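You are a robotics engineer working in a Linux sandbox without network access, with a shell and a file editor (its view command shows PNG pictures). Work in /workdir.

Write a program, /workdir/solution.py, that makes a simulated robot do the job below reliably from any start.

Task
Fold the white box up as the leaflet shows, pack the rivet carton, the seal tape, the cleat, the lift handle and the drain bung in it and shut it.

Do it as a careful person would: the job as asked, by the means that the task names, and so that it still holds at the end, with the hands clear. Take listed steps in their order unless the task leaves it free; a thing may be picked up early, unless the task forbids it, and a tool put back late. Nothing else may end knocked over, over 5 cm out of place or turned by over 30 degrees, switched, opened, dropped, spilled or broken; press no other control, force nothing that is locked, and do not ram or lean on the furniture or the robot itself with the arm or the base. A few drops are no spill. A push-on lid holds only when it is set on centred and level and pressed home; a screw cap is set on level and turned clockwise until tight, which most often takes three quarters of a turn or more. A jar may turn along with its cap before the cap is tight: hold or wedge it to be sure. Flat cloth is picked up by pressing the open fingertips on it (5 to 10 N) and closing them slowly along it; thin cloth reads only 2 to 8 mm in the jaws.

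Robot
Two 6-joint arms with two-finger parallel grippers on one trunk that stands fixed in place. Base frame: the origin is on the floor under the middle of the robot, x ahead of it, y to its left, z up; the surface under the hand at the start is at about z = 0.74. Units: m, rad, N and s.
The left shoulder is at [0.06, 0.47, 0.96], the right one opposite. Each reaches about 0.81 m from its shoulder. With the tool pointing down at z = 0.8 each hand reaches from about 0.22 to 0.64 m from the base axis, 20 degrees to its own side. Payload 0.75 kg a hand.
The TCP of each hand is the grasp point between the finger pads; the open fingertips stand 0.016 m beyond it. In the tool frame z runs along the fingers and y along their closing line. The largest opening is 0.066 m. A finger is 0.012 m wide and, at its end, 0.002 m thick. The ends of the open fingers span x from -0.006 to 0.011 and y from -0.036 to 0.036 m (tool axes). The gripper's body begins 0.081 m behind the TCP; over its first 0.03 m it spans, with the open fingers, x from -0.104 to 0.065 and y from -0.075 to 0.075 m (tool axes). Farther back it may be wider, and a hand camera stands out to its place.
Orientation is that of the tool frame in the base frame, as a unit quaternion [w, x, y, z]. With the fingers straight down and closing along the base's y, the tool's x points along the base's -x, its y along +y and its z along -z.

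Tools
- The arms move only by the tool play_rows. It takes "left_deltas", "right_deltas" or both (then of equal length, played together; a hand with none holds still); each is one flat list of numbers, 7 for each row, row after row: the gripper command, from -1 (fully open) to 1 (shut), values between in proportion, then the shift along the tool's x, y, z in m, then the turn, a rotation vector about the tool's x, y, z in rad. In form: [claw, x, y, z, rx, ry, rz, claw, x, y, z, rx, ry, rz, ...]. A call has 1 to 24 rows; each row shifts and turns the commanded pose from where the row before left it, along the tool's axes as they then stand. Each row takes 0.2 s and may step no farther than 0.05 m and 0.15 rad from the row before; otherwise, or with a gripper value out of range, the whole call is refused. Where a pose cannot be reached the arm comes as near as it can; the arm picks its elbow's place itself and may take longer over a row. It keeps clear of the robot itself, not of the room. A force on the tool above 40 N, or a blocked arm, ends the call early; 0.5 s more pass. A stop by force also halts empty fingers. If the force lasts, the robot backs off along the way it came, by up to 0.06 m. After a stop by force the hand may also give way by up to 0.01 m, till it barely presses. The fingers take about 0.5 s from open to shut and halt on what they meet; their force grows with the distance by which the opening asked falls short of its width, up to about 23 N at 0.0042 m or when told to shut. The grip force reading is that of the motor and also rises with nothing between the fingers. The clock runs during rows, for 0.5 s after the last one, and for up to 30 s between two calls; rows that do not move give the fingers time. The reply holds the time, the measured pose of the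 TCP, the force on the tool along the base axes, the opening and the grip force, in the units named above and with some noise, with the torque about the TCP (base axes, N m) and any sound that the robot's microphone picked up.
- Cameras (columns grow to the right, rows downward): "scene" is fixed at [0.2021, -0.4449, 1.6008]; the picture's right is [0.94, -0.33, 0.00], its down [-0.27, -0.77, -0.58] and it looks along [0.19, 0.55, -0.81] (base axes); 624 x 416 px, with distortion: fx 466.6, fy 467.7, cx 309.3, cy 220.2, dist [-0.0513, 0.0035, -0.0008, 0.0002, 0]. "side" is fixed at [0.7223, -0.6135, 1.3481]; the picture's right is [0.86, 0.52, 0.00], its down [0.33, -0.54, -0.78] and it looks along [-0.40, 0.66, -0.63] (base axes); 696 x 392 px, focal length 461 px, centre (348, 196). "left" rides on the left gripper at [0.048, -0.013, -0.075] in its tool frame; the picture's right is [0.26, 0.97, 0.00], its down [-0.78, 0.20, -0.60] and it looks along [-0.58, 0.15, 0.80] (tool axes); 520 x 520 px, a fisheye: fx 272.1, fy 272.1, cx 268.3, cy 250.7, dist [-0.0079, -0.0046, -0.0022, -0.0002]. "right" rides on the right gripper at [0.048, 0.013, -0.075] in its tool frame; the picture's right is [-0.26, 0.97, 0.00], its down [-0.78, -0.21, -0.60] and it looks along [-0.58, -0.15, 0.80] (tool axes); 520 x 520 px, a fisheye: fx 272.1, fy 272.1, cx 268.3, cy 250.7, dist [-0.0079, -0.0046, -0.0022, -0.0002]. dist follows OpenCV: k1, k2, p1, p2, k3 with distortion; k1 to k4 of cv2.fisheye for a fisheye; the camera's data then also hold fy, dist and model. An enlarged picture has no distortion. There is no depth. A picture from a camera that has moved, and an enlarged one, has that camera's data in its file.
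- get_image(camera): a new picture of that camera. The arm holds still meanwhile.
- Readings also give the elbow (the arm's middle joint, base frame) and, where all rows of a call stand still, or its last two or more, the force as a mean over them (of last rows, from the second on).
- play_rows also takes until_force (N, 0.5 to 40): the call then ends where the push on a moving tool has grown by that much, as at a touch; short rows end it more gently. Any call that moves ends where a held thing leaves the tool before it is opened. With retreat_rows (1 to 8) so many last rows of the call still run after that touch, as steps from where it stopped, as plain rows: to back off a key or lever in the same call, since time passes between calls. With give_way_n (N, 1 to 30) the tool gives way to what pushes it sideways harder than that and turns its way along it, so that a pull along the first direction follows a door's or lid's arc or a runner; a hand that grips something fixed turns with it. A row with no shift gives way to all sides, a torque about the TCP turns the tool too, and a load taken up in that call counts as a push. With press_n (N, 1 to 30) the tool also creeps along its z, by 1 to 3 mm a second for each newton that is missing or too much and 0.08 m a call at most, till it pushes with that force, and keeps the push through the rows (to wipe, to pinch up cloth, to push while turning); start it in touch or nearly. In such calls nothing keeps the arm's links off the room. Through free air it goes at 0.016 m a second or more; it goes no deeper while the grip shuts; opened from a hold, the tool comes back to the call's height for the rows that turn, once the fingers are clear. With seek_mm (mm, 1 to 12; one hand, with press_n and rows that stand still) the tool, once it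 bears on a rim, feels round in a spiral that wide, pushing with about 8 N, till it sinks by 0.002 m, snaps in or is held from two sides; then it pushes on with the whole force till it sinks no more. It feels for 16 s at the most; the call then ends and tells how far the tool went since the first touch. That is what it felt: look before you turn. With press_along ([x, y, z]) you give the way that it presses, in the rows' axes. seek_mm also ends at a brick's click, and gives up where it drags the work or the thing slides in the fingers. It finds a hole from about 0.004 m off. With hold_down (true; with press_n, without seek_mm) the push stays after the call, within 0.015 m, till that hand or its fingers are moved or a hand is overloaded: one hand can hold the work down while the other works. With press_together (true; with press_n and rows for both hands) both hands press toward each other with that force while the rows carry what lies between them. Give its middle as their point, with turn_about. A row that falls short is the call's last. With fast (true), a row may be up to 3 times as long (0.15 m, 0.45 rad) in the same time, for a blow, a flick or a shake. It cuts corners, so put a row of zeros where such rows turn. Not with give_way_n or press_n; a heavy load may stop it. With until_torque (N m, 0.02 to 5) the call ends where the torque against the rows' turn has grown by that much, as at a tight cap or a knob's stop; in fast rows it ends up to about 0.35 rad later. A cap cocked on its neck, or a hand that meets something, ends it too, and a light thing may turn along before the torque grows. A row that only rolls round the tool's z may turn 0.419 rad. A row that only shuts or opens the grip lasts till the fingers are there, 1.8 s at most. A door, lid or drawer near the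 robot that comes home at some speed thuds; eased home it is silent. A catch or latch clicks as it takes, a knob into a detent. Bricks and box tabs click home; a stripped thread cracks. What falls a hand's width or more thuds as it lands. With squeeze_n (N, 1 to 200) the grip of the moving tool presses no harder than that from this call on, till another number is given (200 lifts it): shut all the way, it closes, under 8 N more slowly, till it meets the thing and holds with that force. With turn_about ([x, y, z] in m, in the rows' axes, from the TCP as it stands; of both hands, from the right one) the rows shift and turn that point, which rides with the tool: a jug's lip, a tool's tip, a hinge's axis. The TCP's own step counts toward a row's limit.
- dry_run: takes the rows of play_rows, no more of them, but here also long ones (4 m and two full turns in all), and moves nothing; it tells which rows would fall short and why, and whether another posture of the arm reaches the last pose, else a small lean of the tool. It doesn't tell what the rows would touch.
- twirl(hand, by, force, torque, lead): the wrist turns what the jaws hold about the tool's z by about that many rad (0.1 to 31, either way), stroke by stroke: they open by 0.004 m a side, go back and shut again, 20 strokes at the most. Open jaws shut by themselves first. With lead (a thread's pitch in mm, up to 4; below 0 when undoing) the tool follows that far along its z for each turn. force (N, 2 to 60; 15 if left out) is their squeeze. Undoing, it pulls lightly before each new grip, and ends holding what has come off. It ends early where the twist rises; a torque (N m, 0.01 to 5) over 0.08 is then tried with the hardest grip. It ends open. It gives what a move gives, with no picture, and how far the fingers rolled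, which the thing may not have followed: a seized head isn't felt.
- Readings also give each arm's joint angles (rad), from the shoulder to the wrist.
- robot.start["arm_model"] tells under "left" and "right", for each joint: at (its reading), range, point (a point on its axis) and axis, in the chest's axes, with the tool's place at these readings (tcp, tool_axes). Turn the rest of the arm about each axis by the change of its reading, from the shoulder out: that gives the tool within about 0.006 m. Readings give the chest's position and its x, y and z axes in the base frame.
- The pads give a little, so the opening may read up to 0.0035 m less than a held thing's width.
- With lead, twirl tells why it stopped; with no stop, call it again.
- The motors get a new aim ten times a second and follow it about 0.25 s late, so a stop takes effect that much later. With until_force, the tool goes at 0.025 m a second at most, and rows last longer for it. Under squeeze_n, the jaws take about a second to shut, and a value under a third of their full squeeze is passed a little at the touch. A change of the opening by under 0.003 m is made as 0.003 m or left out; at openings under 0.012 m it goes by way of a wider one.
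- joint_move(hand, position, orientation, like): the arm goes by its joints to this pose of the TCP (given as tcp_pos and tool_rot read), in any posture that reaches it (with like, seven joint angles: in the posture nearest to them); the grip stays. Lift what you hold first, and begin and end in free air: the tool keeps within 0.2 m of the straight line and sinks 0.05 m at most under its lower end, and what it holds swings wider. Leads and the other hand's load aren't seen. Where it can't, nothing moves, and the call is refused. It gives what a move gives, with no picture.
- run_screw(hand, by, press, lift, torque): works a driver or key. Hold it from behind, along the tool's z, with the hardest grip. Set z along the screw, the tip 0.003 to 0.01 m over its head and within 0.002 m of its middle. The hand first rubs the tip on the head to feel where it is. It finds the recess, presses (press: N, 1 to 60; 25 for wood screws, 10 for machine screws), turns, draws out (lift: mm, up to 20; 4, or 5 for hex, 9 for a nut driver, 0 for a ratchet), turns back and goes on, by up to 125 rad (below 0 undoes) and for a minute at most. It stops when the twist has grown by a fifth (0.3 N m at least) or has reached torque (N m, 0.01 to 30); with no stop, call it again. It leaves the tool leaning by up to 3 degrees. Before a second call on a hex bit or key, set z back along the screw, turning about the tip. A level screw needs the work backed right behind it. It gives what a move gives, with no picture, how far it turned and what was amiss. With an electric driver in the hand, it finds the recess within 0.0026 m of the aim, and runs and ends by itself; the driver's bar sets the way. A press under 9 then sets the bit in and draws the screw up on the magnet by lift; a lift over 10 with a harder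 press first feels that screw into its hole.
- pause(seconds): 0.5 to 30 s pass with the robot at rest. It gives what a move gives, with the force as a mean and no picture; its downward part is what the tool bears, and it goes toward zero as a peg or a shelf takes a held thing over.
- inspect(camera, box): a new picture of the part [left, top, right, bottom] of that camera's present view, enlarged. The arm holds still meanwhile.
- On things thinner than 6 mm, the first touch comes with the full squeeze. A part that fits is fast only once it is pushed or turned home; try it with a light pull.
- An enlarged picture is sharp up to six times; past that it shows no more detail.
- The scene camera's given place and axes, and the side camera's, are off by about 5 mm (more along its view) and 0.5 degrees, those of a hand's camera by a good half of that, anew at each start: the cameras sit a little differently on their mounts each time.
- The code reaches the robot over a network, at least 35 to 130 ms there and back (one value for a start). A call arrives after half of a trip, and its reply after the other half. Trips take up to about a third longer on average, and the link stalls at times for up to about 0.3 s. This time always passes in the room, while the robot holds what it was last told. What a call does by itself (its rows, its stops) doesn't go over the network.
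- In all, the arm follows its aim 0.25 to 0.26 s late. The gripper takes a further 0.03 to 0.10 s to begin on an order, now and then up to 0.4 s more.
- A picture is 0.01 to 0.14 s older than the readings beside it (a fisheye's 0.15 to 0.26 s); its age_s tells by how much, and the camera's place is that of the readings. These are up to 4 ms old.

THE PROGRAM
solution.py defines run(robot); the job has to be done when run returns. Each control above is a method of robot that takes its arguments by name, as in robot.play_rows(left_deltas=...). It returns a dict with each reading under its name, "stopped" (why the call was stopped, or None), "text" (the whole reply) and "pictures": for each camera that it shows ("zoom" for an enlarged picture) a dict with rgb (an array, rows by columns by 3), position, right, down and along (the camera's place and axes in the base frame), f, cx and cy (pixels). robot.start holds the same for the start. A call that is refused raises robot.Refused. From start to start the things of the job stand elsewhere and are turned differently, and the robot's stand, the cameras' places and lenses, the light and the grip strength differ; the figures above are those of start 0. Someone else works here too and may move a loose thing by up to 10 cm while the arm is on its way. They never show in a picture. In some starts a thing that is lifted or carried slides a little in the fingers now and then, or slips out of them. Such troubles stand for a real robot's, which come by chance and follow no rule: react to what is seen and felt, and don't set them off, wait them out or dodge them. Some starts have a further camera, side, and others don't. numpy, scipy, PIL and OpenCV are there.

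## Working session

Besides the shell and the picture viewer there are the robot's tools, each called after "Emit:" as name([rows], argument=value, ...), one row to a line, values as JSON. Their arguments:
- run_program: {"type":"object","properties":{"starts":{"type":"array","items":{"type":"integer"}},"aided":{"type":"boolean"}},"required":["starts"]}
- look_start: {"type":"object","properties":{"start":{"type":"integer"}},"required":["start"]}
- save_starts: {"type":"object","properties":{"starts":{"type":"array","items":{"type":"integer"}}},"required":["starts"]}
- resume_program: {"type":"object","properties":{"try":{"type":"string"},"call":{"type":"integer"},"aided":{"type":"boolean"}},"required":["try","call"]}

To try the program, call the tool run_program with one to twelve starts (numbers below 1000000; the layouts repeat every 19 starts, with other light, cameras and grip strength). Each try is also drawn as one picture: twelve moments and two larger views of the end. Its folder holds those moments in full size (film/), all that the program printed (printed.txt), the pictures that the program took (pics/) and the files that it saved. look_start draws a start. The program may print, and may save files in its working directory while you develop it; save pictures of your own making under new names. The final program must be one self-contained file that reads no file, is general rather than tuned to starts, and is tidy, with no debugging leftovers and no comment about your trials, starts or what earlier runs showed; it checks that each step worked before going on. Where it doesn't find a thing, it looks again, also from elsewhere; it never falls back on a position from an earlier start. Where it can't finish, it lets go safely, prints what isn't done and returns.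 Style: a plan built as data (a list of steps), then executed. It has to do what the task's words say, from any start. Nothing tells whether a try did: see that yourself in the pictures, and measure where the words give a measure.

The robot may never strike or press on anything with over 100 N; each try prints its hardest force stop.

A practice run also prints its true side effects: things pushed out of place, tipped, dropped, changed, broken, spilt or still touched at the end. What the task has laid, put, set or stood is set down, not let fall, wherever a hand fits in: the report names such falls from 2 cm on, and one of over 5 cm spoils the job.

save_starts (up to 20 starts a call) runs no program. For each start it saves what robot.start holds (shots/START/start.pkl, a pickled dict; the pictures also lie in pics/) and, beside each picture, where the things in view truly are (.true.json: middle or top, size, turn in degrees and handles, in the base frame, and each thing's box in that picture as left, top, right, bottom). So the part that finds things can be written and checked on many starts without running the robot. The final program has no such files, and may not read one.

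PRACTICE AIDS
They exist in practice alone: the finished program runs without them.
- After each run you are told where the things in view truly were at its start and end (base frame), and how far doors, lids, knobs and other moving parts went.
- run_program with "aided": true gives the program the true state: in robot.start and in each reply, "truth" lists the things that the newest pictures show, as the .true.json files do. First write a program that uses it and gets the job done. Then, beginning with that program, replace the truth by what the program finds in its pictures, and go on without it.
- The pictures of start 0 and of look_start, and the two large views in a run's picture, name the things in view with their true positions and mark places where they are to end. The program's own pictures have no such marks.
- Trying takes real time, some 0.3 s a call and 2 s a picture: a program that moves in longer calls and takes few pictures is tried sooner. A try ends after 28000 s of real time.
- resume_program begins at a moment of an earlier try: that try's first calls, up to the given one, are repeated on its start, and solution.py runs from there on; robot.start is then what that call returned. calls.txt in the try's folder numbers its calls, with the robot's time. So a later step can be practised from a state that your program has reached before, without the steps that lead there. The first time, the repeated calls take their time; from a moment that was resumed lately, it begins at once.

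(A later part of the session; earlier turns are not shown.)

```bash
cd /workdir && cat > /tmp/b.py <<'E'
exec(open('/workdir/dev/load.py').read())
for d in sorted(glob.glob('runs/09[489]_*')):
    j,L=load(d[5:]); line=d[-3:]
    ns=sorted(n for n in L if 'r' in L[n])
    for h in HANDS:
        out=[]
        for a,b in zip(ns,ns[1:]):
            g=L[b]['goal'][h]; g0=L[a]['goal'][h]
            if h in L[a]['hands'] and g['push'][2]<-5 and g0['push'][2]==0 and g['p'][2]<TABLE+0.02 and abs(g['push'][:2]).sum()==0 and g['gap']>0.02:
                j.rig.reply=L[a]['r']
                out.append(f"{(j.rig.tip(h)[2,3]-g['p'][2])*1000:.1f}/{L[a]['r'][h+'_ft_force'][2]+g['push'][2]:.0f}")
        line+=f" {h[0]}: "+' '.join(out)
    print(line)
E
python3 /tmp/b.py; bash dev/f.sh vision Calibration
```

```text
229 l: 0.1/10 -0.3/2 -0.6/8 r: -0.3/8 0.3/7 0.4/6 0.8/6
230 l: 0.5/4 -0.1/6 0.2/7 r: -0.1/5 -0.0/5 -0.2/7 -0.6/8 -0.1/6
231 l: 0.4/12 -0.2/8 -0.1/7 r: -0.2/8 -0.0/8 -0.1/4 0.3/9 0.0/6 0.2/4
234 l: 0.4/11 0.1/7 -0.0/8 -0.2/5 r: -0.0/3 0.4/7 0.6/5 0.3/5 0.8/4 0.2/8 0.5/6
236 l: 1.1/2 1.0/9 0.2/2 0.2/2 r: 0.3/7 0.9/-1 0.5/6 0.3/4 0.3/6 1.0/4
238 l: 0.2/10 0.1/11 -0.1/6 -0.2/2 r: -0.1/6 0.1/5 -0.0/5 -0.1/4 0.1/5
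241 l: 0.2/6 -0.4/4 -0.4/8 r: -0.3/2 -0.6/6 -0.3/5 -0.2/7 -0.3/4 -0.1/7
242 l: -0.2/6 -0.2/6 0.1/11 r: -0.3/5 -0.0/7 -0.3/4 0.4/8 -0.1/6 0.4/6
243 l: 0.1/10 -0.3/6 -0.0/8 r: 0.1/5 0.1/6 0.1/5 0.2/6 0.3/5
244 l: 0.8/6 0.6/10 0.3/4 0.2/3 r: -0.4/5 -0.4/1 -0.6/7 -0.7/4 -0.4/7 -0.2/6
247 l: 2.2/14 2.1/10 2.3/10 r: 0.1/5 -0.2/8 0.1/4 0.2/4
251 l: 0.4/5 -0.2/12 -0.4/8 r: 0.2/4 -0.2/6 -0.1/6 -0.1/4
252 l: 0.3/0 -0.1/10 -0.3/8 -0.4/9 r: 0.2/5 -0.1/5 -0.1/5 0.1/4 0.2/5 0.2/4 0.1/6
254 l: 0.3/4 -0.7/1 -0.8/10 -0.5/10 r: 0.2/3 0.4/5 0.3/5 0.5/7 0.3/5 0.2/7 -6.8/-5
256 l: 0.1/8 0.1/10 0.1/12 0.1/10 0.3/14 -0.0/11 0.2/12 -0.2/19 -0.2/7 0.0/13 r: -0.1/7 0.0/3 0.1/2 -0.1/9 -0.0/1 0.1/4 -0.2/4 -0.0/4 -0.2/5 -0.4/5 -0.0/4
258 l: 0.0/21 0.2/6 0.3/3 -0.2/5 -0.3/7 r: -0.1/4 -0.1/6 0.3/3 -0.6/6 -0.6/7 -0.4/6
259 l: 2.6/14 2.9/18 2.6/12 r: -0.4/6 -0.1/4 -0.1/7 0.2/6
261 l: 0.2/8 0.1/8 0.0/10 r: 0.3/6 0.4/5 0.0/6 0.3/7 0.1/5 0.5/4
264 l: 0.1/17 -0.1/7 -0.1/11 r: -0.5/4 -0.2/6 -0.2/4 -0.1/7
265 l: 0.6/3 0.3/6 0.1/2 r: 0.1/3 -0.0/6 -0.3/7 -0.1/6 -0.2/5 -0.0/7
266 l: -0.2/9 -0.2/3 -0.4/2 r: -0.3/8 0.1/8 -0.2/4 0.3/2
269 l: 0.2/4 -0.4/8 -0.2/7 r: 0.2/1 0.3/7 0.1/5 0.2/5 0.3/4 0.0/6
270 l: 0.2/12 -0.4/6 -0.5/6 r: 0.4/1 0.2/4 0.1/7 0.1/9 -0.0/5 -0.1/7
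272 l: 1.0/8 0.8/14 0.3/9 0.3/6 r: 0.3/4 0.2/8 0.6/5 -0.0/5 0.7/6 0.2/4 0.7/-1
275 l: 2.8/20 3.1/24 3.1/16 3.0/21 2.8/22 3.0/25 2.9/19 2.8/27 2.9/24 2.8/15 3.0/17 2.8/12 r: -0.2/7 -0.4/8 -0.2/7 -0.3/6 -0.2/8 -0.4/3 -0.3/3 -0.2/2 -0.2/8 -0.7/7 -0.4/5 -0.2/4 -0.4/5
277 l: -0.8/18 -0.8/4 -1.3/5 -1.6/9 r: -0.0/4 -0.3/7 -0.8/5 -0.5/6 -0.5/6 -0.4/6 -0.3/4
278 l: 0.3/11 -0.4/2 -0.4/8 r: -0.4/-0 -0.3/5 -0.4/4 -0.2/6
280 l: -0.0/8 -0.2/-0 -0.1/12 r: 0.2/3 0.1/2 0.1/8 0.3/8 -0.1/4 0.6/6
281 l: 0.0/9 -0.2/0 -0.2/5 r: -0.2/7 0.2/7 0.2/5 0.2/4 0.2/8
284 l: -0.2/5 -0.3/10 -0.5/2 r: -0.7/3 -0.6/4 -0.8/5 -0.8/4 -0.9/6 -0.5/1
class Calibration:
    """How the arms and the cameras truly stand, from sightings of the flat blank."""
    ARM = np.array([0.006] * 3 + [0.04] * 3 + [0.005] * 3 + [0.006] * 3 + [0.0004] * 3 + [0.003] * 3)
    FIXED = np.array([0.006] * 3 + [0.008] * 3)

    def __init__(self, start):
        self.mount = {h: inv(read_pose(start, h)) @ Camera(start["pictures"][h]).t for h in HANDS}
        self.x = {name: np.zeros(18 if name in HANDS else 6) for name in start["pictures"]}
        self.sightings, self.places = [], []

    def footing(self, hand):
        x, pivot = self.x[hand], np.array([0.3, 0.15 * SIDE[hand], 0.85])
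        r = rotm(x[9:12])
        return pose(x[6:9] + pivot - r @ pivot, r)

    def tool(self, hand, q):
        return self.footing(hand) @ fk(hand, q + self.x[hand][:6])

    def joints(self, hand, tool):
        return ik(hand, inv(self.footing(hand)) @ tool) - self.x[hand][:6]

    def camera(self, name, q, given):
        if name in HANDS:
            return self.tool(name, q) @ pose(self.x[name][12:15], rotm(self.x[name][15:])) @ self.mount[name]
        return nudged(given, self.x[name])

    def add(self, views, box):
        """Take in pictures of the flat blank lying near box; returns its place and the cameras that saw it."""
        used = []
        for v in views:
            v.t = self.camera(v.name, v.q, v.given)
            seen = sight_blank(v, box)
            if seen:
                self.sightings.append((v.name, v.q, v.given, len(self.places), *seen))
                used.append(v.name)
        if not used:
            return box, used
        self.places.append([*box.t[:2, 3], box.yaw])
        sigma = np.concatenate([self.ARM if name in HANDS else self.FIXED for name in self.x])
        cuts = np.cumsum([len(x) for x in self.x.values()])

        def misfit(y):
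            *parts, places = np.split(y, cuts)
            self.x, self.places = dict(zip(self.x, parts)), places.reshape(-1, 3).tolist()
            boxes = [Box(*p).t for p in self.places]
            return np.concatenate([root @ difference(boxes[k] @ rel, self.camera(name, q, given))
                                   for name, q, given, k, rel, root in self.sightings] + [y[:len(sigma)] / sigma])

        y = np.concatenate(list(self.x.values()) + self.places)
        misfit(least_squares(misfit, y, loss="soft_l1", f_scale=2, x_scale=0.01, max_nfev=25, ftol=1e-4).x)
        return Box(*self.places[-1]), used
```

```bash
cd /workdir && python3 - <<'E'
exec(open('/workdir/dev/ed.py').read())
ed('vision','''        self.sightings, self.places = [], []
''','''        self.fingers = {h: np.eye(4) for h in HANDS}
        self.sightings, self.places = [], []
''','''        return self.footing(hand) @ fk(hand, q + self.x[hand][:6])
''','''        return self.footing(hand) @ fk(hand, q + self.x[hand][:6]) @ self.fingers[hand]
''','''inv(self.footing(hand)) @ tool) - self.x''','''inv(self.footing(hand)) @ tool @ inv(self.fingers[hand])) - self.x''',
'''            return self.tool(name, q) @ pose(self.x[name][12:15], rotm(self.x[name][15:])) @ self.mount[name]
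''','''            x = self.x[name]
            return self.footing(name) @ fk(name, q + x[:6]) @ pose(x[12:15], rotm(x[15:])) @ self.mount[name]
''')
put('rig','''
    def learn_trim(self, hand):
        self.trim[hand] = self.trim[hand] + 0.4 * self.miss(hand)

    def learn_fingers(self, hand):
        """The fingertips rest on a surface of known height: that tells how long the fingers truly are."""
        if self.reply[hand + "_ft_force"][2] > 5:
            self.cal.fingers[hand][2, 3] += np.clip(self.miss(hand)[2], -0.004, 0.002) / self.goal[hand].r[2, 2]
''')
ed('job','''        self.press(**{h: pads[h][0] for h in HANDS})
''','''        self.press(**{h: pads[h][0] for h in HANDS})
        for h in HANDS:
            rig.learn_fingers(h)
        print("   fingers", *[round(rig.cal.fingers[h][2, 3] * 1000, 1) for h in HANDS])
''')
E
grep -n "cal\.tool\|cal\.joints" dev/{rig,job,packing,moves,things,body,vision}.py; cat dev/packing.py; python3 dev/mk.py all; python3 dev/dry.py 0 | cut -c1-300
```

```text
dev/rig.py:69:        return self.cal.tool(hand, self.joints(hand)) @ TIP
dev/rig.py:82:        return self.cal.joints(hand, pose(goal.p, goal.r) @ inv(TIP))
dev/rig.py:89:                out[h + " joints"] -= np.linalg.norm((self.cal.tool(h, arms[h][0]) @ TIP)[:3, 3] - goal.p)
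dev/rig.py:149:        tips = [self.cal.tool(hand, qa + (qb - qa) * k / n) @ TIP for k in range(1, n)]
dev/packing.py:26:            return min(rig.room(**{hand: goal}), tray_room(self.box, rig.cal.tool(hand, q), gap, body(hand, q, gap)))


# ---------------------------------------------------------------- planning how a thing gets into the box
class Packer:
    """Finds a hand, a grip and a place to set a thing down: in the box, or first at a handier spot on the table."""

    def __init__(self, rig, box, thing):
        self.rig, self.box, self.thing, self.balls = rig, box, thing, box_balls(box, 0.015)
        self.ways = [(hand, grip) for grip in thing.grips() for hand in HANDS[::-1]]
        self.into_box = {}
        for hand, grip in self.ways:
            if grip[2] == 0 and thing.width(grip[0]) == thing.grip[2]:
                room, slot = max(((self.room(hand, grip, t), t) for t in slots(box, thing, grip[0])), key=first)
                if room > 0:
                    self.into_box[hand, grip] = slot

    def room(self, hand, grip, t):
        """The spare room of a hand at the thing, if that lay at t, and on its way up from there."""
        rig, goal = self.rig, grasp(self.thing, t, *grip)
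        room = min(joint_room(rig.joints_for(hand, g)) for g in (goal, goal.but(UP * CARRY)))
        if room < -0.004:
            return room - 1
        q = rig.joints_for(hand, goal)
        if in_tray(self.box, t):
            gap = goal.gap - 0.01
            return min(rig.room(**{hand: goal}), tray_room(self.box, rig.cal.tool(hand, q), gap, body(hand, q, gap)))
        return min(room, rig.room(**{hand: goal}), apart(body(hand, q, goal.gap), self.balls) - 0.012)

    def takes(self, ways, t):
        """These ways to take the thing at t with their room, the best first."""
        return sorted(((min(self.room(*way, t), 0.003), way) for way in ways), key=first, reverse=True)

    def spots(self):
        """Free places on the table, the nearest first."""
        spots = table_grid((0.45, -0.05), 0.2, 0.025, TABLE).reshape(-1, 3)
        for p in sorted(spots, key=lambda p: np.linalg.norm(p - self.thing.t[:3, 3])):
            ball = np.array([[*p, self.thing.size[0] / 2 + 0.012]])
            if p[0] > 0.29 and min(self.rig.ground.room(ball), apart(ball, self.balls)) > 0 and not in_tray(self.box, pose(p, DOWN)):
                yield from (pose(p, rz(yaw)) for yaw in np.radians(np.arange(0, 360, 30)))

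    def plan(self):
        direct = self.takes(self.into_box, self.thing.t)[:1]
        takes = self.takes(self.ways, self.thing.t)
        if not direct or direct[0][0] < min(takes[0][0] - 0.004, 0):
            takes = [way for room, way in takes[:6] if room > max(takes[0][0] - 0.002, -0.02)]
            for t in self.spots() if takes else ():
                way = next(((hand, grip) for hand, grip in takes if self.room(hand, grip[:2], t) > 0), None)
                if way and any(self.room(*onward, t) > 0.005 for onward in self.into_box):
                    return *way, t
        if direct and direct[0][0] > -0.02:
            return *direct[0][1], self.into_box[direct[0][1]]
        return self.fetch()

    def fetch(self):
        """A grip on the near end of a far thing, and a place to draw it to."""
        thing, options = self.thing, []
        for (hand, (turn, tilt, _)), skew, share in itertools.product(self.ways, (-28, -14, 0, 14, 28), (0.05, 0.3, 0.5)):
            if abs(tilt) >= 32 and (not skew or thing.width(turn) < 0.04):
                grip = turn, tilt, skew, share * min(thing.width(turn + 90), 0.04 if thing.round else 0.06)
                room = self.rig.rooms(**{hand: grasp(thing, thing.t, *grip)})
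                room = min(room[hand + " joints"] + 0.008, room[hand + " table"] + 0.003, room[hand + " deck"],
                           0.2 * room[hand + " things"] + 0.007, 0.006)
                options.append((room - 0.002 * share - 0.00003 * abs(skew), hand, grip))
        room, hand, grip = max(options)
        require(room > -0.002, f"no hand can get at the {thing.name}")
        pull = unit((shoulder(hand) - thing.t[:3, 3]) * [1, 1, 0])
        return hand, grip, pose(thing.t[:3, 3] + 0.06 * pull, thing.t[:3, :3])
0 1:-41>5@300,206,4    fingers 0.0 0.0 1:-3>6@300,206,4    fingers 0.0 0.0 2:-43>4@410,220,-2 7:-6>6@395,201,-6 8:-94>5@375,107,9 13:-5>6@385,107,2 16:-44>5@355,74,-9 r r> r r r r cpu 16
```

Emit:
run_program(starts=[275,286,287,290,292,293,295,298,301,302], aided=true)

```text
start 275: the program ran to its end; ended at 1075 s after 655 calls; force stops 0; side effects: none; picture: runs/100_start275/film.png
truly, at the start (base frame, m): white box middle [0.275, 0.279, 0.741], turned -27.0 degrees; rivet carton middle [0.364, -0.12, 0.75], turned 20.0 degrees; white box inside top [0.276, 0.28, 0.743], turned -27.0 degrees; seal tape middle [0.525, -0.033, 0.749], turned 166.0 degrees; cleat middle [0.623, 0.074, 0.749], turned -3.0 degrees; lift handle middle [0.476, 0.068, 0.75], turned 15.0 degrees; drain bung middle [0.353, 0.027, 0.75], turned 4.0 degrees; white box right back ear middle [0.433, 0.312, 0.741], turned to 0.0 degrees (shut 90.0, open 0.0); white box right side middle [0.388, 0.222, 0.741], turned to 0.0 degrees (shut 90.0, open 0.0); white box right lid wing middle [0.469, 0.405, 0.741], turned to 0.0 degrees (shut 90.0, open 0.0); white box back wall middle [0.321, 0.369, 0.741], turned to -0.0 degrees (shut 90.0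, open 0.0); lamp rocker middle [0.32, -0.18, 0.759], turned -87.0 degrees; leaflet middle [0.635, 0.401, 0.873], turned -97.0 degrees; white box lid middle [0.364, 0.455, 0.741], turned to 0.0 degrees (shut 90.0, open 0.0); voltmeter middle [0.405, -0.195, 0.754], turned -86.0 degrees; lamp rocker middle [0.32, -0.236, 0.759], turned -94.0 degrees
truly, at the end (base frame, m): white box middle [0.304, 0.2, 0.741], turned -4.0 degrees; rivet carton middle [0.336, 0.207, 0.753], turned -93.0 degrees; white box inside top [0.304, 0.201, 0.743], turned -4.0 degrees; seal tape middle [0.284, 0.176, 0.752], turned -128.0 degrees; cleat middle [0.238, 0.199, 0.752], turned 84.0 degrees; lift handle middle [0.371, 0.2, 0.753], turned 85.0 degrees; drain bung middle [0.28, 0.231, 0.753], turned 84.0 degrees; horn rocker middle [0.32, -0.348, 0.759], turned -92.0 degrees; lamp rocker middle [0.32, -0.292, 0.759], turned -88.0 degrees; main switch grip middle [0.405, -0.338, 0.756], turned -96.0 degrees; lamp rocker middle [0.32, -0.236, 0.759], turned -94.0 degrees; white box left back ear middle [0.236, 0.279, 0.766], turned to 89.4 degrees (shut 90.0, open 0.0); white box back wall middle [0.31, 0.277, 0.766], turned to 87.6 degrees (shut 90.0, open 0.0); power outlet barrel middle [0.405, -0.27, 0.76], turned -90.0 degrees; white box lid middle [0.305, 0.207, 0.788], turned to 94.3 degrees (shut 90.0, open 0.0); white box right back ear middle [0.384, 0.267, 0.766], turned to 89.4 degrees (shut 90.0, open 0.0)
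truly, parts that move: white box right back ear turns from 90 (shut) to 0 (open) degrees: 0 at the start, -25.5 to 152.8 on the way, 89.4 at the end; white box right side turns from 90 (shut) to 0 (open) degrees: 0 at the start, 0 to 147.2 on the way, 89.2 at the end; white box right lid wing turns from 90 (shut) to 0 (open) degrees: 0 at the start, 0 to 166.2 on the way, 94.2 at the end; white box back wall turns from 90 (shut) to 0 (open) degrees: -0 at the start, -1.5 to 90.5 on the way, 87.6 at the end; white box lid turns from 90 (shut) to 0 (open) degrees: 0 at the start, -7.2 to 94.3 on the way, 94.3 at the end; white box left back ear turns from 90 (shut) to 0 (open) degrees: 0 at the start, -34.6 to 154.9 on the way, 89.4 at the end; white box left lid wing turns from 90 (shut) to 0 (open) degrees: 0 at the start, 0 to 165.6 on the way, 93.9 at the end; white box left side turns from 90 (shut) to 0 (open) degrees: 0 at the start, 0 to 150.2 on the way, 89.7 at the end

start 286: the program ran to its end; ended at 845 s after 490 calls; force stops 0; side effects: none; picture: runs/100_start286/film.png
truly, at the start (base frame, m): white box middle [0.31, 0.175, 0.741], turned -1.0 degrees; rivet carton middle [0.394, -0.08, 0.75], turned -134.0 degrees; white box inside top [0.31, 0.177, 0.743], turned -1.0 degrees; seal tape middle [0.524, -0.23, 0.749], turned -107.0 degrees; cleat middle [0.368, -0.257, 0.749], turned 150.0 degrees; lift handle middle [0.513, -0.061, 0.75], turned 115.0 degrees; drain bung middle [0.295, -0.109, 0.75], turned 32.0 degrees; white box right side middle [0.436, 0.173, 0.741], turned to 0.0 degrees (shut 90.0, open 0.0); white box right back ear middle [0.437, 0.274, 0.741], turned to 0.0 degrees (shut 90.0, open 0.0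); white box right front ear middle [0.434, 0.071, 0.741], turned to -0.0 degrees (shut 90.0, open 0.0); white box back wall middle [0.311, 0.277, 0.741], turned to -0.0 degrees (shut 90.0, open 0.0); white box front wall middle [0.308, 0.074, 0.741], turned to -0.0 degrees (shut 90.0, open 0.0); white box wall top middle [0.307, 0.046, 0.741], turned to -0.0 degrees (shut 90.0, open 0.0); white box inner wall middle [0.307, 0.019, 0.741], turned to -0.0 degrees (shut 90.0, open 0.0); white box left side middle [0.183, 0.177, 0.741], turned to 0.0 degrees (shut 90.0, open 0.0); white box right lid wing middle [0.429, 0.374, 0.741], turned to 0.0 degrees (shut 90.0, open 0.0)
truly, at the end (base frame, m): white box middle [0.346, 0.08, 0.741], turned -7.0 degrees; rivet carton middle [0.371, 0.075, 0.753], turned -96.0 degrees; white box inside top [0.346, 0.082, 0.743], turned -7.0 degrees; seal tape middle [0.315, 0.06, 0.752], turned -61.0 degrees; cleat middle [0.28, 0.089, 0.752], turned 83.0 degrees; lift handle middle [0.411, 0.067, 0.753], turned 83.0 degrees; drain bung middle [0.328, 0.111, 0.753], turned 83.0 degrees; lamp rocker middle [0.37, -0.386, 0.759], turned -94.0 degrees; lamp rocker middle [0.37, -0.442, 0.759], turned -88.0 degrees; lamp rocker middle [0.37, -0.33, 0.759], turned -87.0 degrees; horn rocker middle [0.37, -0.498, 0.759], turned -92.0 degrees; power outlet barrel middle [0.455, -0.42, 0.76], turned -90.0 degrees; voltmeter middle [0.455, -0.345, 0.754], turned -86.0 degrees; main switch grip middle [0.455, -0.488, 0.756], turned -96.0 degrees; cube relay middle [0.53, -0.421, 0.758], turned -93.0 degrees; cube relay middle [0.53, -0.355, 0.758], turned -85.0 degrees
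truly, parts that move: white box right side turns from 90 (shut) to 0 (open) degrees: 0 at the start, 0 to 148.4 on the way, 90.1 at the end; white box right back ear turns from 90 (shut) to 0 (open) degrees: 0 at the start, -27.9 to 153.2 on the way, 90.1 at the end; white box right front ear turns from 90 (shut) to 0 (open) degrees: -0 at the start, -27.8 to 153.1 on the way, 89.6 at the end; white box back wall turns from 90 (shut) to 0 (open) degrees: -0 at the start, -1 to 90.5 on the way, 87.6 at the end; white box front wall turns from 90 (shut) to 0 (open) degrees: -0 at the start, -1.7 to 90.8 on the way, 89.4 at the end; white box wall top turns from 90 (shut) to 0 (open) degrees: -0 at the start, -0.1 to 97.4 on the way, 91 at the end; white box inner wall turns from 90 (shut) to 0 (open) degrees: -0 at the start, -0 to 110.5 on the way, 88.1 at the end; white box left side turns from 90 (shut) to 0 (open) degrees: 0 at the start, 0 to 146.9 on the way, 89.7 at the end

start 287: the program ran to its end; ended at 997 s after 574 calls; force stops 0; side effects: none; picture: runs/100_start287/film.png
truly, at the start (base frame, m): white box middle [0.385, 0.121, 0.741], turned -11.0 degrees; rivet carton middle [0.479, -0.116, 0.75], turned 160.0 degrees; white box inside top [0.386, 0.123, 0.743], turned -11.0 degrees; seal tape middle [0.472, -0.257, 0.749], turned -120.0 degrees; cleat middle [0.575, -0.063, 0.749], turned 158.0 degrees; lift handle middle [0.625, -0.219, 0.75], turned -1.0 degrees; drain bung middle [0.357, -0.17, 0.75], turned 26.0 degrees; lamp rocker middle [0.37, -0.33, 0.759], turned -87.0 degrees; voltmeter middle [0.455, -0.345, 0.754], turned -86.0 degrees; lamp rocker middle [0.37, -0.386, 0.759], turned -94.0 degrees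; white box left front ear middle [0.242, 0.044, 0.741], turned to -0.0 degrees (shut 90.0, open 0.0); white box front wall middle [0.366, 0.022, 0.741], turned to -0.0 degrees (shut 90.0, open 0.0); white box left side middle [0.261, 0.145, 0.741], turned to 0.0 degrees (shut 90.0, open 0.0); white box wall top middle [0.361, -0.006, 0.741], turned to -0.0 degrees (shut 90.0, open 0.0); cube relay middle [0.53, -0.355, 0.758], turned -85.0 degrees; power outlet barrel middle [0.455, -0.42, 0.76], turned -90.0 degrees
truly, at the end (base frame, m): white box middle [0.356, 0.068, 0.741], turned -11.0 degrees; rivet carton middle [0.384, 0.064, 0.753], turned -101.0 degrees; white box inside top [0.356, 0.07, 0.743], turned -11.0 degrees; seal tape middle [0.33, 0.047, 0.752], turned 101.0 degrees; cleat middle [0.291, 0.078, 0.752], turned -101.0 degrees; lift handle middle [0.42, 0.056, 0.753], turned 79.0 degrees; lamp rocker middle [0.37, -0.386, 0.759], turned -94.0 degrees; lamp rocker middle [0.37, -0.442, 0.759], turned -88.0 degrees; lamp rocker middle [0.37, -0.33, 0.759], turned -87.0 degrees; horn rocker middle [0.37, -0.498, 0.759], turned -92.0 degrees; power outlet barrel middle [0.455, -0.42, 0.76], turned -90.0 degrees; voltmeter middle [0.455, -0.345, 0.754], turned -86.0 degrees; main switch grip middle [0.455, -0.488, 0.756], turned -96.0 degrees; cube relay middle [0.53, -0.421, 0.758], turned -93.0 degrees; cube relay middle [0.53, -0.355, 0.758], turned -85.0 degrees; white box left back ear middle [0.296, 0.154, 0.766], turned to 89.4 degrees (shut 90.0, open 0.0)
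truly, parts that move: white box left front ear turns from 90 (shut) to 0 (open) degrees: -0 at the start, -34.1 to 155.1 on the way, 89.6 at the end; white box front wall turns from 90 (shut) to 0 (open) degrees: -0 at the start, -1.9 to 90.6 on the way, 89.4 at the end; white box left side turns from 90 (shut) to 0 (open) degrees: 0 at the start, 0 to 150.3 on the way, 89.1 at the end; white box wall top turns from 90 (shut) to 0 (open) degrees: -0 at the start, -0.1 to 97.4 on the way, 88.9 at the end; white box left lid wing turns from 90 (shut) to 0 (open) degrees: 0 at the start, 0 to 166.2 on the way, 94.2 at the end; white box lid flap turns from 90 (shut) to 0 (open) degrees: 0 at the start, -15.9 to 117.3 on the way, 86.4 at the end; white box back wall turns from 90 (shut) to 0 (open) degrees: -0 at the start, -1 to 90.5 on the way, 87.5 at the end; white box lid turns from 90 (shut) to 0 (open) degrees: 0 at the start, -7.7 to 93.2 on the way, 93.2 at the end

start 290: the program ran to its end; ended at 1013 s after 577 calls; force stops 0; side effects: none; picture: runs/100_start290/film.png
truly, at the start (base frame, m): white box middle [0.388, 0.142, 0.741], turned -21.0 degrees; rivet carton middle [0.361, -0.146, 0.75], turned 108.0 degrees; white box inside top [0.389, 0.144, 0.743], turned -21.0 degrees; seal tape middle [0.649, -0.194, 0.749], turned -98.0 degrees; cleat middle [0.51, -0.297, 0.749], turned 33.0 degrees; lift handle middle [0.499, -0.057, 0.75], turned 178.0 degrees; drain bung middle [0.538, -0.183, 0.75], turned 31.0 degrees; white box front wall middle [0.352, 0.048, 0.741], turned to -0.0 degrees (shut 90.0, open 0.0); white box wall top middle [0.342, 0.022, 0.741], turned to -0.0 degrees (shut 90.0, open 0.0); white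 box inner wall middle [0.333, -0.004, 0.741], turned to -0.0 degrees (shut 90.0, open 0.0); white box left front ear middle [0.234, 0.091, 0.741], turned to -0.0 degrees (shut 90.0, open 0.0); white box left side middle [0.27, 0.187, 0.741], turned to 0.0 degrees (shut 90.0, open 0.0); white box right front ear middle [0.47, 0.002, 0.741], turned to -0.0 degrees (shut 90.0, open 0.0); white box right side middle [0.506, 0.098, 0.741], turned to 0.0 degrees (shut 90.0, open 0.0); white box back wall middle [0.424, 0.237, 0.741], turned to -0.0 degrees (shut 90.0, open 0.0); horn rocker middle [0.42, -0.548, 0.759], turned -92.0 degrees
truly, at the end (base frame, m): white box middle [0.358, 0.09, 0.741], turned -10.0 degrees; white box inside top [0.358, 0.092, 0.743], turned -10.0 degrees; seal tape middle [0.325, 0.068, 0.752], turned -29.0 degrees; cleat middle [0.299, 0.104, 0.752], turned -102.0 degrees; lift handle middle [0.424, 0.08, 0.753], turned -100.0 degrees; lamp rocker middle [0.42, -0.38, 0.759], turned -87.0 degrees; lamp rocker middle [0.42, -0.436, 0.759], turned -94.0 degrees; lamp rocker middle [0.42, -0.492, 0.759], turned -88.0 degrees; horn rocker middle [0.42, -0.548, 0.759], turned -92.0 degrees; voltmeter middle [0.505, -0.395, 0.754], turned -86.0 degrees; power outlet barrel middle [0.505, -0.47, 0.76], turned -90.0 degrees; white box left back ear middle [0.297, 0.175, 0.766], turned to 89.4 degrees (shut 90.0, open 0.0); main switch grip middle [0.505, -0.538, 0.756], turned -96.0 degrees; white box back wall middle [0.371, 0.167, 0.766], turned to 87.5 degrees (shut 90.0, open 0.0); cube relay middle [0.58, -0.405, 0.758], turned -85.0 degrees; white box left lid wing middle [0.263, 0.11, 0.771], turned to 91.8 degrees (shut 90.0, open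 0.0)
truly, parts that move: white box front wall turns from 90 (shut) to 0 (open) degrees: -0 at the start, -2.1 to 91.3 on the way, 89.4 at the end; white box wall top turns from 90 (shut) to 0 (open) degrees: -0 at the start, -0.1 to 97.4 on the way, 88.4 at the end; white box inner wall turns from 90 (shut) to 0 (open) degrees: -0 at the start, -0 to 110.1 on the way, 90.8 at the end; white box left front ear turns from 90 (shut) to 0 (open) degrees: -0 at the start, -28.2 to 153.5 on the way, 89.6 at the end; white box left side turns from 90 (shut) to 0 (open) degrees: 0 at the start, 0 to 148.6 on the way, 90.1 at the end; white box right front ear turns from 90 (shut) to 0 (open) degrees: -0 at the start, -17.1 to 154.1 on the way, 89.6 at the end; white box right side turns from 90 (shut) to 0 (open) degrees: 0 at the start, 0 to 144 on the way, 89.5 at the end; white box back wall turns from 90 (shut) to 0 (open) degrees: -0 at the start, -1.1 to 90.5 on the way, 87.5 at the end

start 292: the program ran to its end; ended at 964 s after 548 calls; force stops 0; side effects: none; picture: runs/100_start292/film.png
truly, at the start (base frame, m): white box middle [0.354, 0.163, 0.741], turned 20.0 degrees; rivet carton middle [0.525, -0.121, 0.75], turned 4.0 degrees; white box inside top [0.353, 0.165, 0.743], turned 20.0 degrees; seal tape middle [0.54, -0.244, 0.749], turned -53.0 degrees; cleat middle [0.602, -0.03, 0.749], turned 145.0 degrees; lift handle middle [0.435, -0.082, 0.75], turned -31.0 degrees; drain bung middle [0.323, -0.115, 0.75], turned 19.0 degrees; white box left side middle [0.235, 0.121, 0.741], turned to 0.0 degrees (shut 90.0, open 0.0); white box front wall middle [0.388, 0.068, 0.741], turned to -0.0 degrees (shut 90.0,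 open 0.0); white box back wall middle [0.319, 0.259, 0.741], turned to -0.0 degrees (shut 90.0, open 0.0); white box wall top middle [0.397, 0.042, 0.741], turned to -0.0 degrees (shut 90.0, open 0.0); white box left front ear middle [0.269, 0.025, 0.741], turned to -0.0 degrees (shut 90.0, open 0.0); white box left back ear middle [0.201, 0.216, 0.741], turned to 0.0 degrees (shut 90.0, open 0.0); white box inner wall middle [0.406, 0.016, 0.741], turned to -0.0 degrees (shut 90.0, open 0.0); white box right side middle [0.472, 0.206, 0.741], turned to 0.0 degrees (shut 90.0, open 0.0); white box right front ear middle [0.507, 0.109, 0.741], turned to -0.0 degrees (shut 90.0, open 0.0)
truly, at the end (base frame, m): white box middle [0.346, 0.076, 0.741], turned -8.0 degrees; rivet carton middle [0.375, 0.07, 0.753], turned 83.0 degrees; white box inside top [0.346, 0.078, 0.743], turned -8.0 degrees; seal tape middle [0.325, 0.056, 0.752], turned 156.0 degrees; cleat middle [0.281, 0.081, 0.752], turned -97.0 degrees; lift handle middle [0.411, 0.065, 0.753], turned -99.0 degrees; drain bung middle [0.331, 0.108, 0.753], turned 82.0 degrees; lamp rocker middle [0.37, -0.386, 0.759], turned -94.0 degrees; lamp rocker middle [0.37, -0.442, 0.759], turned -88.0 degrees; lamp rocker middle [0.37, -0.33, 0.759], turned -87.0 degrees; horn rocker middle [0.37, -0.498, 0.759], turned -92.0 degrees; power outlet barrel middle [0.455, -0.42, 0.76], turned -90.0 degrees; voltmeter middle [0.455, -0.345, 0.754], turned -86.0 degrees; main switch grip middle [0.455, -0.488, 0.756], turned -96.0 degrees; cube relay middle [0.53, -0.421, 0.758], turned -93.0 degrees; cube relay middle [0.53, -0.355, 0.758], turned -85.0 degrees
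truly, parts that move: white box left side turns from 90 (shut) to 0 (open) degrees: 0 at the start, 0 to 147 on the way, 89.1 at the end; white box front wall turns from 90 (shut) to 0 (open) degrees: -0 at the start, -1.9 to 90.6 on the way, 89.4 at the end; white box back wall turns from 90 (shut) to 0 (open) degrees: -0 at the start, -1 to 90.5 on the way, 87.5 at the end; white box wall top turns from 90 (shut) to 0 (open) degrees: -0 at the start, -0.1 to 97.3 on the way, 89.8 at the end; white box left front ear turns from 90 (shut) to 0 (open) degrees: -0 at the start, -24.4 to 154.6 on the way, 89.6 at the end; white box left back ear turns from 90 (shut) to 0 (open) degrees: 0 at the start, -24.7 to 154.8 on the way, 89.4 at the end; white box inner wall turns from 90 (shut) to 0 (open) degrees: -0 at the start, -0 to 109.8 on the way, 89.4 at the end; white box right side turns from 90 (shut) to 0 (open) degrees: 0 at the start, 0 to 149.3 on the way, 89.8 at the end

start 293: the program ran to its end; ended at 896 s after 506 calls; force stops 0; side effects: none; picture: runs/100_start293/film.png
truly, at the start (base frame, m): white box middle [0.414, 0.066, 0.741], turned -7.0 degrees; rivet carton middle [0.511, -0.313, 0.75], turned 100.0 degrees; white box inside top [0.415, 0.068, 0.743], turned -7.0 degrees; seal tape middle [0.511, -0.202, 0.749], turned 89.0 degrees; cleat middle [0.635, -0.118, 0.749], turned 175.0 degrees; lift handle middle [0.582, -0.198, 0.75], turned 102.0 degrees; drain bung middle [0.419, -0.19, 0.75], turned 17.0 degrees; white box left side middle [0.289, 0.081, 0.741], turned to 0.0 degrees (shut 90.0, open 0.0); white box left front ear middle [0.277, -0.021, 0.741], turned to -0.0 degrees (shut 90.0, open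 0.0); white box front wall middle [0.402, -0.035, 0.741], turned to -0.0 degrees (shut 90.0, open 0.0); white box left back ear middle [0.301, 0.181, 0.741], turned to 0.0 degrees (shut 90.0, open 0.0); white box back wall middle [0.426, 0.167, 0.741], turned to -0.0 degrees (shut 90.0, open 0.0); white box wall top middle [0.399, -0.062, 0.741], turned to -0.0 degrees (shut 90.0, open 0.0); white box inner wall middle [0.396, -0.089, 0.741], turned to -0.0 degrees (shut 90.0, open 0.0); white box right side middle [0.54, 0.051, 0.741], turned to 0.0 degrees (shut 90.0, open 0.0); white box left lid wing middle [0.323, 0.279, 0.741], turned to 0.0 degrees (shut 90.0, open 0.0)
truly, at the end (base frame, m): white box middle [0.356, 0.074, 0.741], turned -10.0 degrees; rivet carton middle [0.385, 0.067, 0.753], turned 81.0 degrees; white box inside top [0.356, 0.075, 0.743], turned -10.0 degrees; seal tape middle [0.334, 0.052, 0.752], turned -16.0 degrees; cleat middle [0.291, 0.082, 0.752], turned -100.0 degrees; lift handle middle [0.421, 0.061, 0.753], turned 80.0 degrees; drain bung middle [0.339, 0.105, 0.753], turned 80.0 degrees; lamp rocker middle [0.37, -0.38, 0.759], turned -87.0 degrees; lamp rocker middle [0.37, -0.436, 0.759], turned -94.0 degrees; lamp rocker middle [0.37, -0.492, 0.759], turned -88.0 degrees; horn rocker middle [0.37, -0.548, 0.759], turned -92.0 degrees; voltmeter middle [0.455, -0.395, 0.754], turned -86.0 degrees; power outlet barrel middle [0.455, -0.47, 0.76], turned -90.0 degrees; main switch grip middle [0.455, -0.538, 0.756], turned -96.0 degrees; cube relay middle [0.53, -0.405, 0.758], turned -85.0 degrees; cube relay middle [0.53, -0.471, 0.758], turned -93.0 degrees
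truly, parts that move: white box left side turns from 90 (shut) to 0 (open) degrees: 0 at the start, 0 to 148.2 on the way, 89.3 at the end; white box left front ear turns from 90 (shut) to 0 (open) degrees: -0 at the start, -27.7 to 152.9 on the way, 89.6 at the end; white box front wall turns from 90 (shut) to 0 (open) degrees: -0 at the start, -2.5 to 90.8 on the way, 89.4 at the end; white box left back ear turns from 90 (shut) to 0 (open) degrees: 0 at the start, -27.8 to 154.7 on the way, 86.1 at the end; white box back wall turns from 90 (shut) to 0 (open) degrees: -0 at the start, -1 to 90.5 on the way, 87.5 at the end; white box wall top turns from 90 (shut) to 0 (open) degrees: -0 at the start, -0.1 to 97.3 on the way, 92 at the end; white box inner wall turns from 90 (shut) to 0 (open) degrees: -0 at the start, -0 to 110.2 on the way, 87.1 at the end; white box right side turns from 90 (shut) to 0 (open) degrees: 0 at the start, 0 to 148.4 on the way, 89.8 at the end

start 295: the program ran to its end; ended at 1030 s after 579 calls; force stops 0; side effects: none; picture: runs/100_start295/film.png
truly, at the start (base frame, m): white box middle [0.361, 0.203, 0.741], turned 33.0 degrees; rivet carton middle [0.633, -0.126, 0.75], turned 114.0 degrees; white box inside top [0.36, 0.205, 0.743], turned 33.0 degrees; seal tape middle [0.407, -0.085, 0.749], turned -85.0 degrees; cleat middle [0.513, -0.008, 0.749], turned 67.0 degrees; lift handle middle [0.262, -0.1, 0.75], turned -104.0 degrees; drain bung middle [0.391, -0.158, 0.75], turned -30.0 degrees; white box left front ear middle [0.31, 0.049, 0.741], turned to -0.0 degrees (shut 90.0, open 0.0); white box left side middle [0.255, 0.135, 0.741], turned to 0.0 degrees (shut 90.0, open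 0.0); white box front wall middle [0.416, 0.118, 0.741], turned to -0.0 degrees (shut 90.0, open 0.0); white box wall top middle [0.431, 0.095, 0.741], turned to -0.0 degrees (shut 90.0, open 0.0); lamp rocker middle [0.37, -0.33, 0.759], turned -87.0 degrees; white box inner wall middle [0.445, 0.071, 0.741], turned to -0.0 degrees (shut 90.0, open 0.0); white box left back ear middle [0.2, 0.22, 0.741], turned to 0.0 degrees (shut 90.0, open 0.0); white box back wall middle [0.306, 0.288, 0.741], turned to -0.0 degrees (shut 90.0, open 0.0); voltmeter middle [0.455, -0.345, 0.754], turned -86.0 degrees
truly, at the end (base frame, m): white box middle [0.326, 0.076, 0.741], turned -1.0 degrees; rivet carton middle [0.358, 0.078, 0.753], turned 91.0 degrees; white box inside top [0.326, 0.078, 0.743], turned -1.0 degrees; seal tape middle [0.306, 0.051, 0.752], turned 153.0 degrees; cleat middle [0.26, 0.074, 0.752], turned 89.0 degrees; lift handle middle [0.393, 0.074, 0.753], turned -91.0 degrees; drain bung middle [0.307, 0.107, 0.753], turned 89.0 degrees; lamp rocker middle [0.37, -0.386, 0.759], turned -94.0 degrees; lamp rocker middle [0.37, -0.442, 0.759], turned -88.0 degrees; lamp rocker middle [0.37, -0.33, 0.759], turned -87.0 degrees; horn rocker middle [0.37, -0.498, 0.759], turned -92.0 degrees; power outlet barrel middle [0.455, -0.42, 0.76], turned -90.0 degrees; voltmeter middle [0.455, -0.345, 0.754], turned -86.0 degrees; main switch grip middle [0.455, -0.488, 0.756], turned -96.0 degrees; cube relay middle [0.53, -0.421, 0.758], turned -93.0 degrees; cube relay middle [0.53, -0.355, 0.758], turned -85.0 degrees
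truly, parts that move: white box left front ear turns from 90 (shut) to 0 (open) degrees: -0 at the start, -35.7 to 154.8 on the way, 89.6 at the end; white box left side turns from 90 (shut) to 0 (open) degrees: 0 at the start, 0 to 150.7 on the way, 89.1 at the end; white box front wall turns from 90 (shut) to 0 (open) degrees: -0 at the start, -1.7 to 90.5 on the way, 89.4 at the end; white box wall top turns from 90 (shut) to 0 (open) degrees: -0 at the start, -0.1 to 97.5 on the way, 89.8 at the end; white box inner wall turns from 90 (shut) to 0 (open) degrees: -0 at the start, -0 to 109.8 on the way, 89.4 at the end; white box left back ear turns from 90 (shut) to 0 (open) degrees: 0 at the start, -36.1 to 153.8 on the way, 85.8 at the end; white box back wall turns from 90 (shut) to 0 (open) degrees: -0 at the start, -1 to 90.5 on the way, 87.5 at the end; white box lid turns from 90 (shut) to 0 (open) degrees: -0 at the start, -7.1 to 93.3 on the way, 93.3 at the end

start 298: the program ran to its end; ended at 1010 s after 552 calls; force stops 0; side effects: none; picture: runs/100_start298/film.png
truly, at the start (base frame, m): white box middle [0.35, 0.149, 0.741], turned -11.0 degrees; rivet carton middle [0.335, -0.312, 0.75], turned -141.0 degrees; white box inside top [0.35, 0.15, 0.743], turned -11.0 degrees; seal tape middle [0.479, -0.23, 0.749], turned 99.0 degrees; cleat middle [0.541, -0.03, 0.749], turned -68.0 degrees; lift handle middle [0.427, -0.1, 0.75], turned 81.0 degrees; drain bung middle [0.326, -0.186, 0.75], turned -30.0 degrees; cube relay middle [0.48, -0.405, 0.758], turned -85.0 degrees; voltmeter middle [0.405, -0.395, 0.754], turned -86.0 degrees; lamp rocker middle [0.32, -0.38, 0.759], turned -87.0 degrees; white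 box front wall middle [0.331, 0.049, 0.741], turned to -0.0 degrees (shut 90.0, open 0.0); cube relay middle [0.48, -0.471, 0.758], turned -93.0 degrees; white box wall top middle [0.326, 0.022, 0.741], turned to -0.0 degrees (shut 90.0, open 0.0); power outlet barrel middle [0.405, -0.47, 0.76], turned -90.0 degrees; white box inner wall middle [0.321, -0.005, 0.741], turned to -0.0 degrees (shut 90.0, open 0.0); lamp rocker middle [0.32, -0.436, 0.759], turned -94.0 degrees
truly, at the end (base frame, m): white box middle [0.33, 0.06, 0.741], turned 3.0 degrees; rivet carton middle [0.361, 0.068, 0.753], turned 93.0 degrees; white box inside top [0.33, 0.062, 0.743], turned 3.0 degrees; seal tape middle [0.312, 0.037, 0.752], turned 18.0 degrees; cleat middle [0.265, 0.056, 0.752], turned -85.0 degrees; lift handle middle [0.396, 0.064, 0.753], turned -88.0 degrees; drain bung middle [0.306, 0.089, 0.753], turned 93.0 degrees; lamp rocker middle [0.32, -0.38, 0.759], turned -87.0 degrees; lamp rocker middle [0.32, -0.436, 0.759], turned -94.0 degrees; lamp rocker middle [0.32, -0.492, 0.759], turned -88.0 degrees; voltmeter middle [0.405, -0.395, 0.754], turned -86.0 degrees; power outlet barrel middle [0.405, -0.47, 0.76], turned -90.0 degrees; horn rocker middle [0.32, -0.548, 0.759], turned -92.0 degrees; main switch grip middle [0.405, -0.538, 0.756], turned -96.0 degrees; cube relay middle [0.48, -0.405, 0.758], turned -85.0 degrees; cube relay middle [0.48, -0.471, 0.758], turned -93.0 degrees
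truly, parts that move: white box front wall turns from 90 (shut) to 0 (open) degrees: -0 at the start, -3.4 to 90.6 on the way, 89.4 at the end; white box wall top turns from 90 (shut) to 0 (open) degrees: -0 at the start, -0.1 to 97.3 on the way, 89.3 at the end; white box inner wall turns from 90 (shut) to 0 (open) degrees: -0 at the start, -0 to 110 on the way, 89.9 at the end; white box left lid wing turns from 90 (shut) to 0 (open) degrees: 0 at the start, 0 to 164.6 on the way, 93.8 at the end; white box back wall turns from 90 (shut) to 0 (open) degrees: -0 at the start, -1.1 to 90.5 on the way, 87.5 at the end; white box lid turns from 90 (shut) to 0 (open) degrees: 0 at the start, -5.3 to 93.9 on the way, 93.9 at the end; white box left back ear turns from 90 (shut) to 0 (open) degrees: 0 at the start, -28 to 154.6 on the way, 86.2 at the end; white box right back ear turns from 90 (shut) to 0 (open) degrees: 0 at the start, -31.8 to 153.6 on the way, 90.1 at the end

start 301: the program ran to its end; ended at 1015 s after 587 calls; force stops 0; side effects: none; picture: runs/100_start301/film.png
truly, at the start (base frame, m): white box middle [0.38, 0.1, 0.741], turned -15.0 degrees; rivet carton middle [0.636, -0.178, 0.75], turned 83.0 degrees; white box inside top [0.38, 0.102, 0.743], turned -15.0 degrees; seal tape middle [0.312, -0.163, 0.749], turned -89.0 degrees; cleat middle [0.502, -0.126, 0.749], turned 120.0 degrees; lift handle middle [0.607, -0.09, 0.75], turned 157.0 degrees; drain bung middle [0.421, -0.116, 0.75], turned 7.0 degrees; lamp rocker middle [0.37, -0.33, 0.759], turned -87.0 degrees; white box left side middle [0.258, 0.132, 0.741], turned to 0.0 degrees (shut 90.0, open 0.0); lamp rocker middle [0.37, -0.386, 0.759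], turned -94.0 degrees; white box back wall middle [0.406, 0.198, 0.741], turned to -0.0 degrees (shut 90.0, open 0.0); voltmeter middle [0.455, -0.345, 0.754], turned -86.0 degrees; white box left back ear middle [0.284, 0.23, 0.741], turned to 0.0 degrees (shut 90.0, open 0.0); white box front wall middle [0.354, 0.002, 0.741], turned to -0.0 degrees (shut 90.0, open 0.0); white box left front ear middle [0.232, 0.033, 0.741], turned to -0.0 degrees (shut 90.0, open 0.0); white box wall top middle [0.347, -0.025, 0.741], turned to -0.0 degrees (shut 90.0, open 0.0)
truly, at the end (base frame, m): white box middle [0.345, 0.077, 0.741], turned -10.0 degrees; rivet carton middle [0.374, 0.068, 0.753], turned 82.0 degrees; white box inside top [0.346, 0.079, 0.743], turned -10.0 degrees; seal tape middle [0.319, 0.059, 0.752], turned 145.0 degrees; cleat middle [0.283, 0.086, 0.752], turned 79.0 degrees; lift handle middle [0.411, 0.061, 0.753], turned -100.0 degrees; drain bung middle [0.328, 0.111, 0.753], turned 80.0 degrees; lamp rocker middle [0.37, -0.386, 0.759], turned -94.0 degrees; lamp rocker middle [0.37, -0.442, 0.759], turned -88.0 degrees; lamp rocker middle [0.37, -0.33, 0.759], turned -87.0 degrees; horn rocker middle [0.37, -0.498, 0.759], turned -92.0 degrees; power outlet barrel middle [0.455, -0.42, 0.76], turned -90.0 degrees; voltmeter middle [0.455, -0.345, 0.754], turned -86.0 degrees; main switch grip middle [0.455, -0.488, 0.756], turned -96.0 degrees; cube relay middle [0.53, -0.421, 0.758], turned -93.0 degrees; cube relay middle [0.53, -0.355, 0.758], turned -85.0 degrees
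truly, parts that move: white box left side turns from 90 (shut) to 0 (open) degrees: 0 at the start, 0 to 150.1 on the way, 89.8 at the end; white box back wall turns from 90 (shut) to 0 (open) degrees: -0 at the start, -1.1 to 90.5 on the way, 87.6 at the end; white box left back ear turns from 90 (shut) to 0 (open) degrees: 0 at the start, -34 to 153.9 on the way, 85.7 at the end; white box front wall turns from 90 (shut) to 0 (open) degrees: -0 at the start, -2.1 to 90.9 on the way, 89.4 at the end; white box left front ear turns from 90 (shut) to 0 (open) degrees: -0 at the start, -33.6 to 151.9 on the way, 89.6 at the end; white box wall top turns from 90 (shut) to 0 (open) degrees: -0 at the start, -0.1 to 97.4 on the way, 90.8 at the end; white box left lid wing turns from 90 (shut) to 0 (open) degrees: 0 at the start, 0 to 163.3 on the way, 92.8 at the end; white box lid turns from 90 (shut) to 0 (open) degrees: 0 at the start, -0.5 to 95 on the way, 95 at the end

start 302: the program ran to its end; ended at 866 s after 492 calls; force stops 0; side effects: none; picture: runs/100_start302/film.png
truly, at the start (base frame, m): white box middle [0.331, 0.182, 0.741], turned 34.0 degrees; rivet carton middle [0.511, -0.04, 0.75], turned 90.0 degrees; white box inside top [0.33, 0.183, 0.743], turned 34.0 degrees; seal tape middle [0.504, -0.235, 0.749], turned 27.0 degrees; cleat middle [0.569, -0.124, 0.749], turned 178.0 degrees; lift handle middle [0.417, -0.061, 0.75], turned 60.0 degrees; drain bung middle [0.411, -0.204, 0.75], turned -23.0 degrees; lamp rocker middle [0.32, -0.33, 0.759], turned -87.0 degrees; voltmeter middle [0.405, -0.345, 0.754], turned -86.0 degrees; cube relay middle [0.48, -0.355, 0.758], turned -85.0 degrees; white box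 front wall middle [0.387, 0.098, 0.741], turned to -0.0 degrees (shut 90.0, open 0.0); lamp rocker middle [0.32, -0.386, 0.759], turned -94.0 degrees; white box wall top middle [0.403, 0.075, 0.741], turned to -0.0 degrees (shut 90.0, open 0.0); white box left side middle [0.226, 0.112, 0.741], turned to 0.0 degrees (shut 90.0, open 0.0); white box left front ear middle [0.283, 0.027, 0.741], turned to -0.0 degrees (shut 90.0, open 0.0); white box inner wall middle [0.418, 0.052, 0.741], turned to -0.0 degrees (shut 90.0, open 0.0)
truly, at the end (base frame, m): white box middle [0.348, 0.104, 0.741], turned -9.0 degrees; rivet carton middle [0.377, 0.094, 0.753], turned 81.0 degrees; white box inside top [0.349, 0.106, 0.743], turned -9.0 degrees; cleat middle [0.287, 0.115, 0.752], turned -99.0 degrees; lift handle middle [0.413, 0.092, 0.753], turned 81.0 degrees; drain bung middle [0.331, 0.136, 0.753], turned 81.0 degrees; lamp rocker middle [0.32, -0.386, 0.759], turned -94.0 degrees; lamp rocker middle [0.32, -0.442, 0.759], turned -88.0 degrees; lamp rocker middle [0.32, -0.33, 0.759], turned -87.0 degrees; horn rocker middle [0.32, -0.498, 0.759], turned -92.0 degrees; power outlet barrel middle [0.405, -0.42, 0.76], turned -90.0 degrees; voltmeter middle [0.405, -0.345, 0.754], turned -86.0 degrees; main switch grip middle [0.405, -0.488, 0.756], turned -96.0 degrees; cube relay middle [0.48, -0.421, 0.758], turned -93.0 degrees; cube relay middle [0.48, -0.355, 0.758], turned -85.0 degrees; white box back wall middle [0.361, 0.181, 0.766], turned to 87.5 degrees (shut 90.0, open 0.0)
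truly, parts that move: white box front wall turns from 90 (shut) to 0 (open) degrees: -0 at the start, -3 to 90.5 on the way, 89.4 at the end; white box wall top turns from 90 (shut) to 0 (open) degrees: -0 at the start, -0.1 to 97.4 on the way, 90.9 at the end; white box left side turns from 90 (shut) to 0 (open) degrees: 0 at the start, 0 to 149.4 on the way, 89.6 at the end; white box left front ear turns from 90 (shut) to 0 (open) degrees: -0 at the start, -30.8 to 153.5 on the way, 89.6 at the end; white box inner wall turns from 90 (shut) to 0 (open) degrees: -0 at the start, -0 to 108.8 on the way, 88.3 at the end; white box right lid wing turns from 90 (shut) to 0 (open) degrees: 0 at the start, 0 to 165.1 on the way, 94.4 at the end; white box lid turns from 90 (shut) to 0 (open) degrees: -0 at the start, -7.3 to 93.3 on the way, 93.3 at the end; white box right back ear turns from 90 (shut) to 0 (open) degrees: 0 at the start, -56 to 153.5 on the way, 90.1 at the end
```

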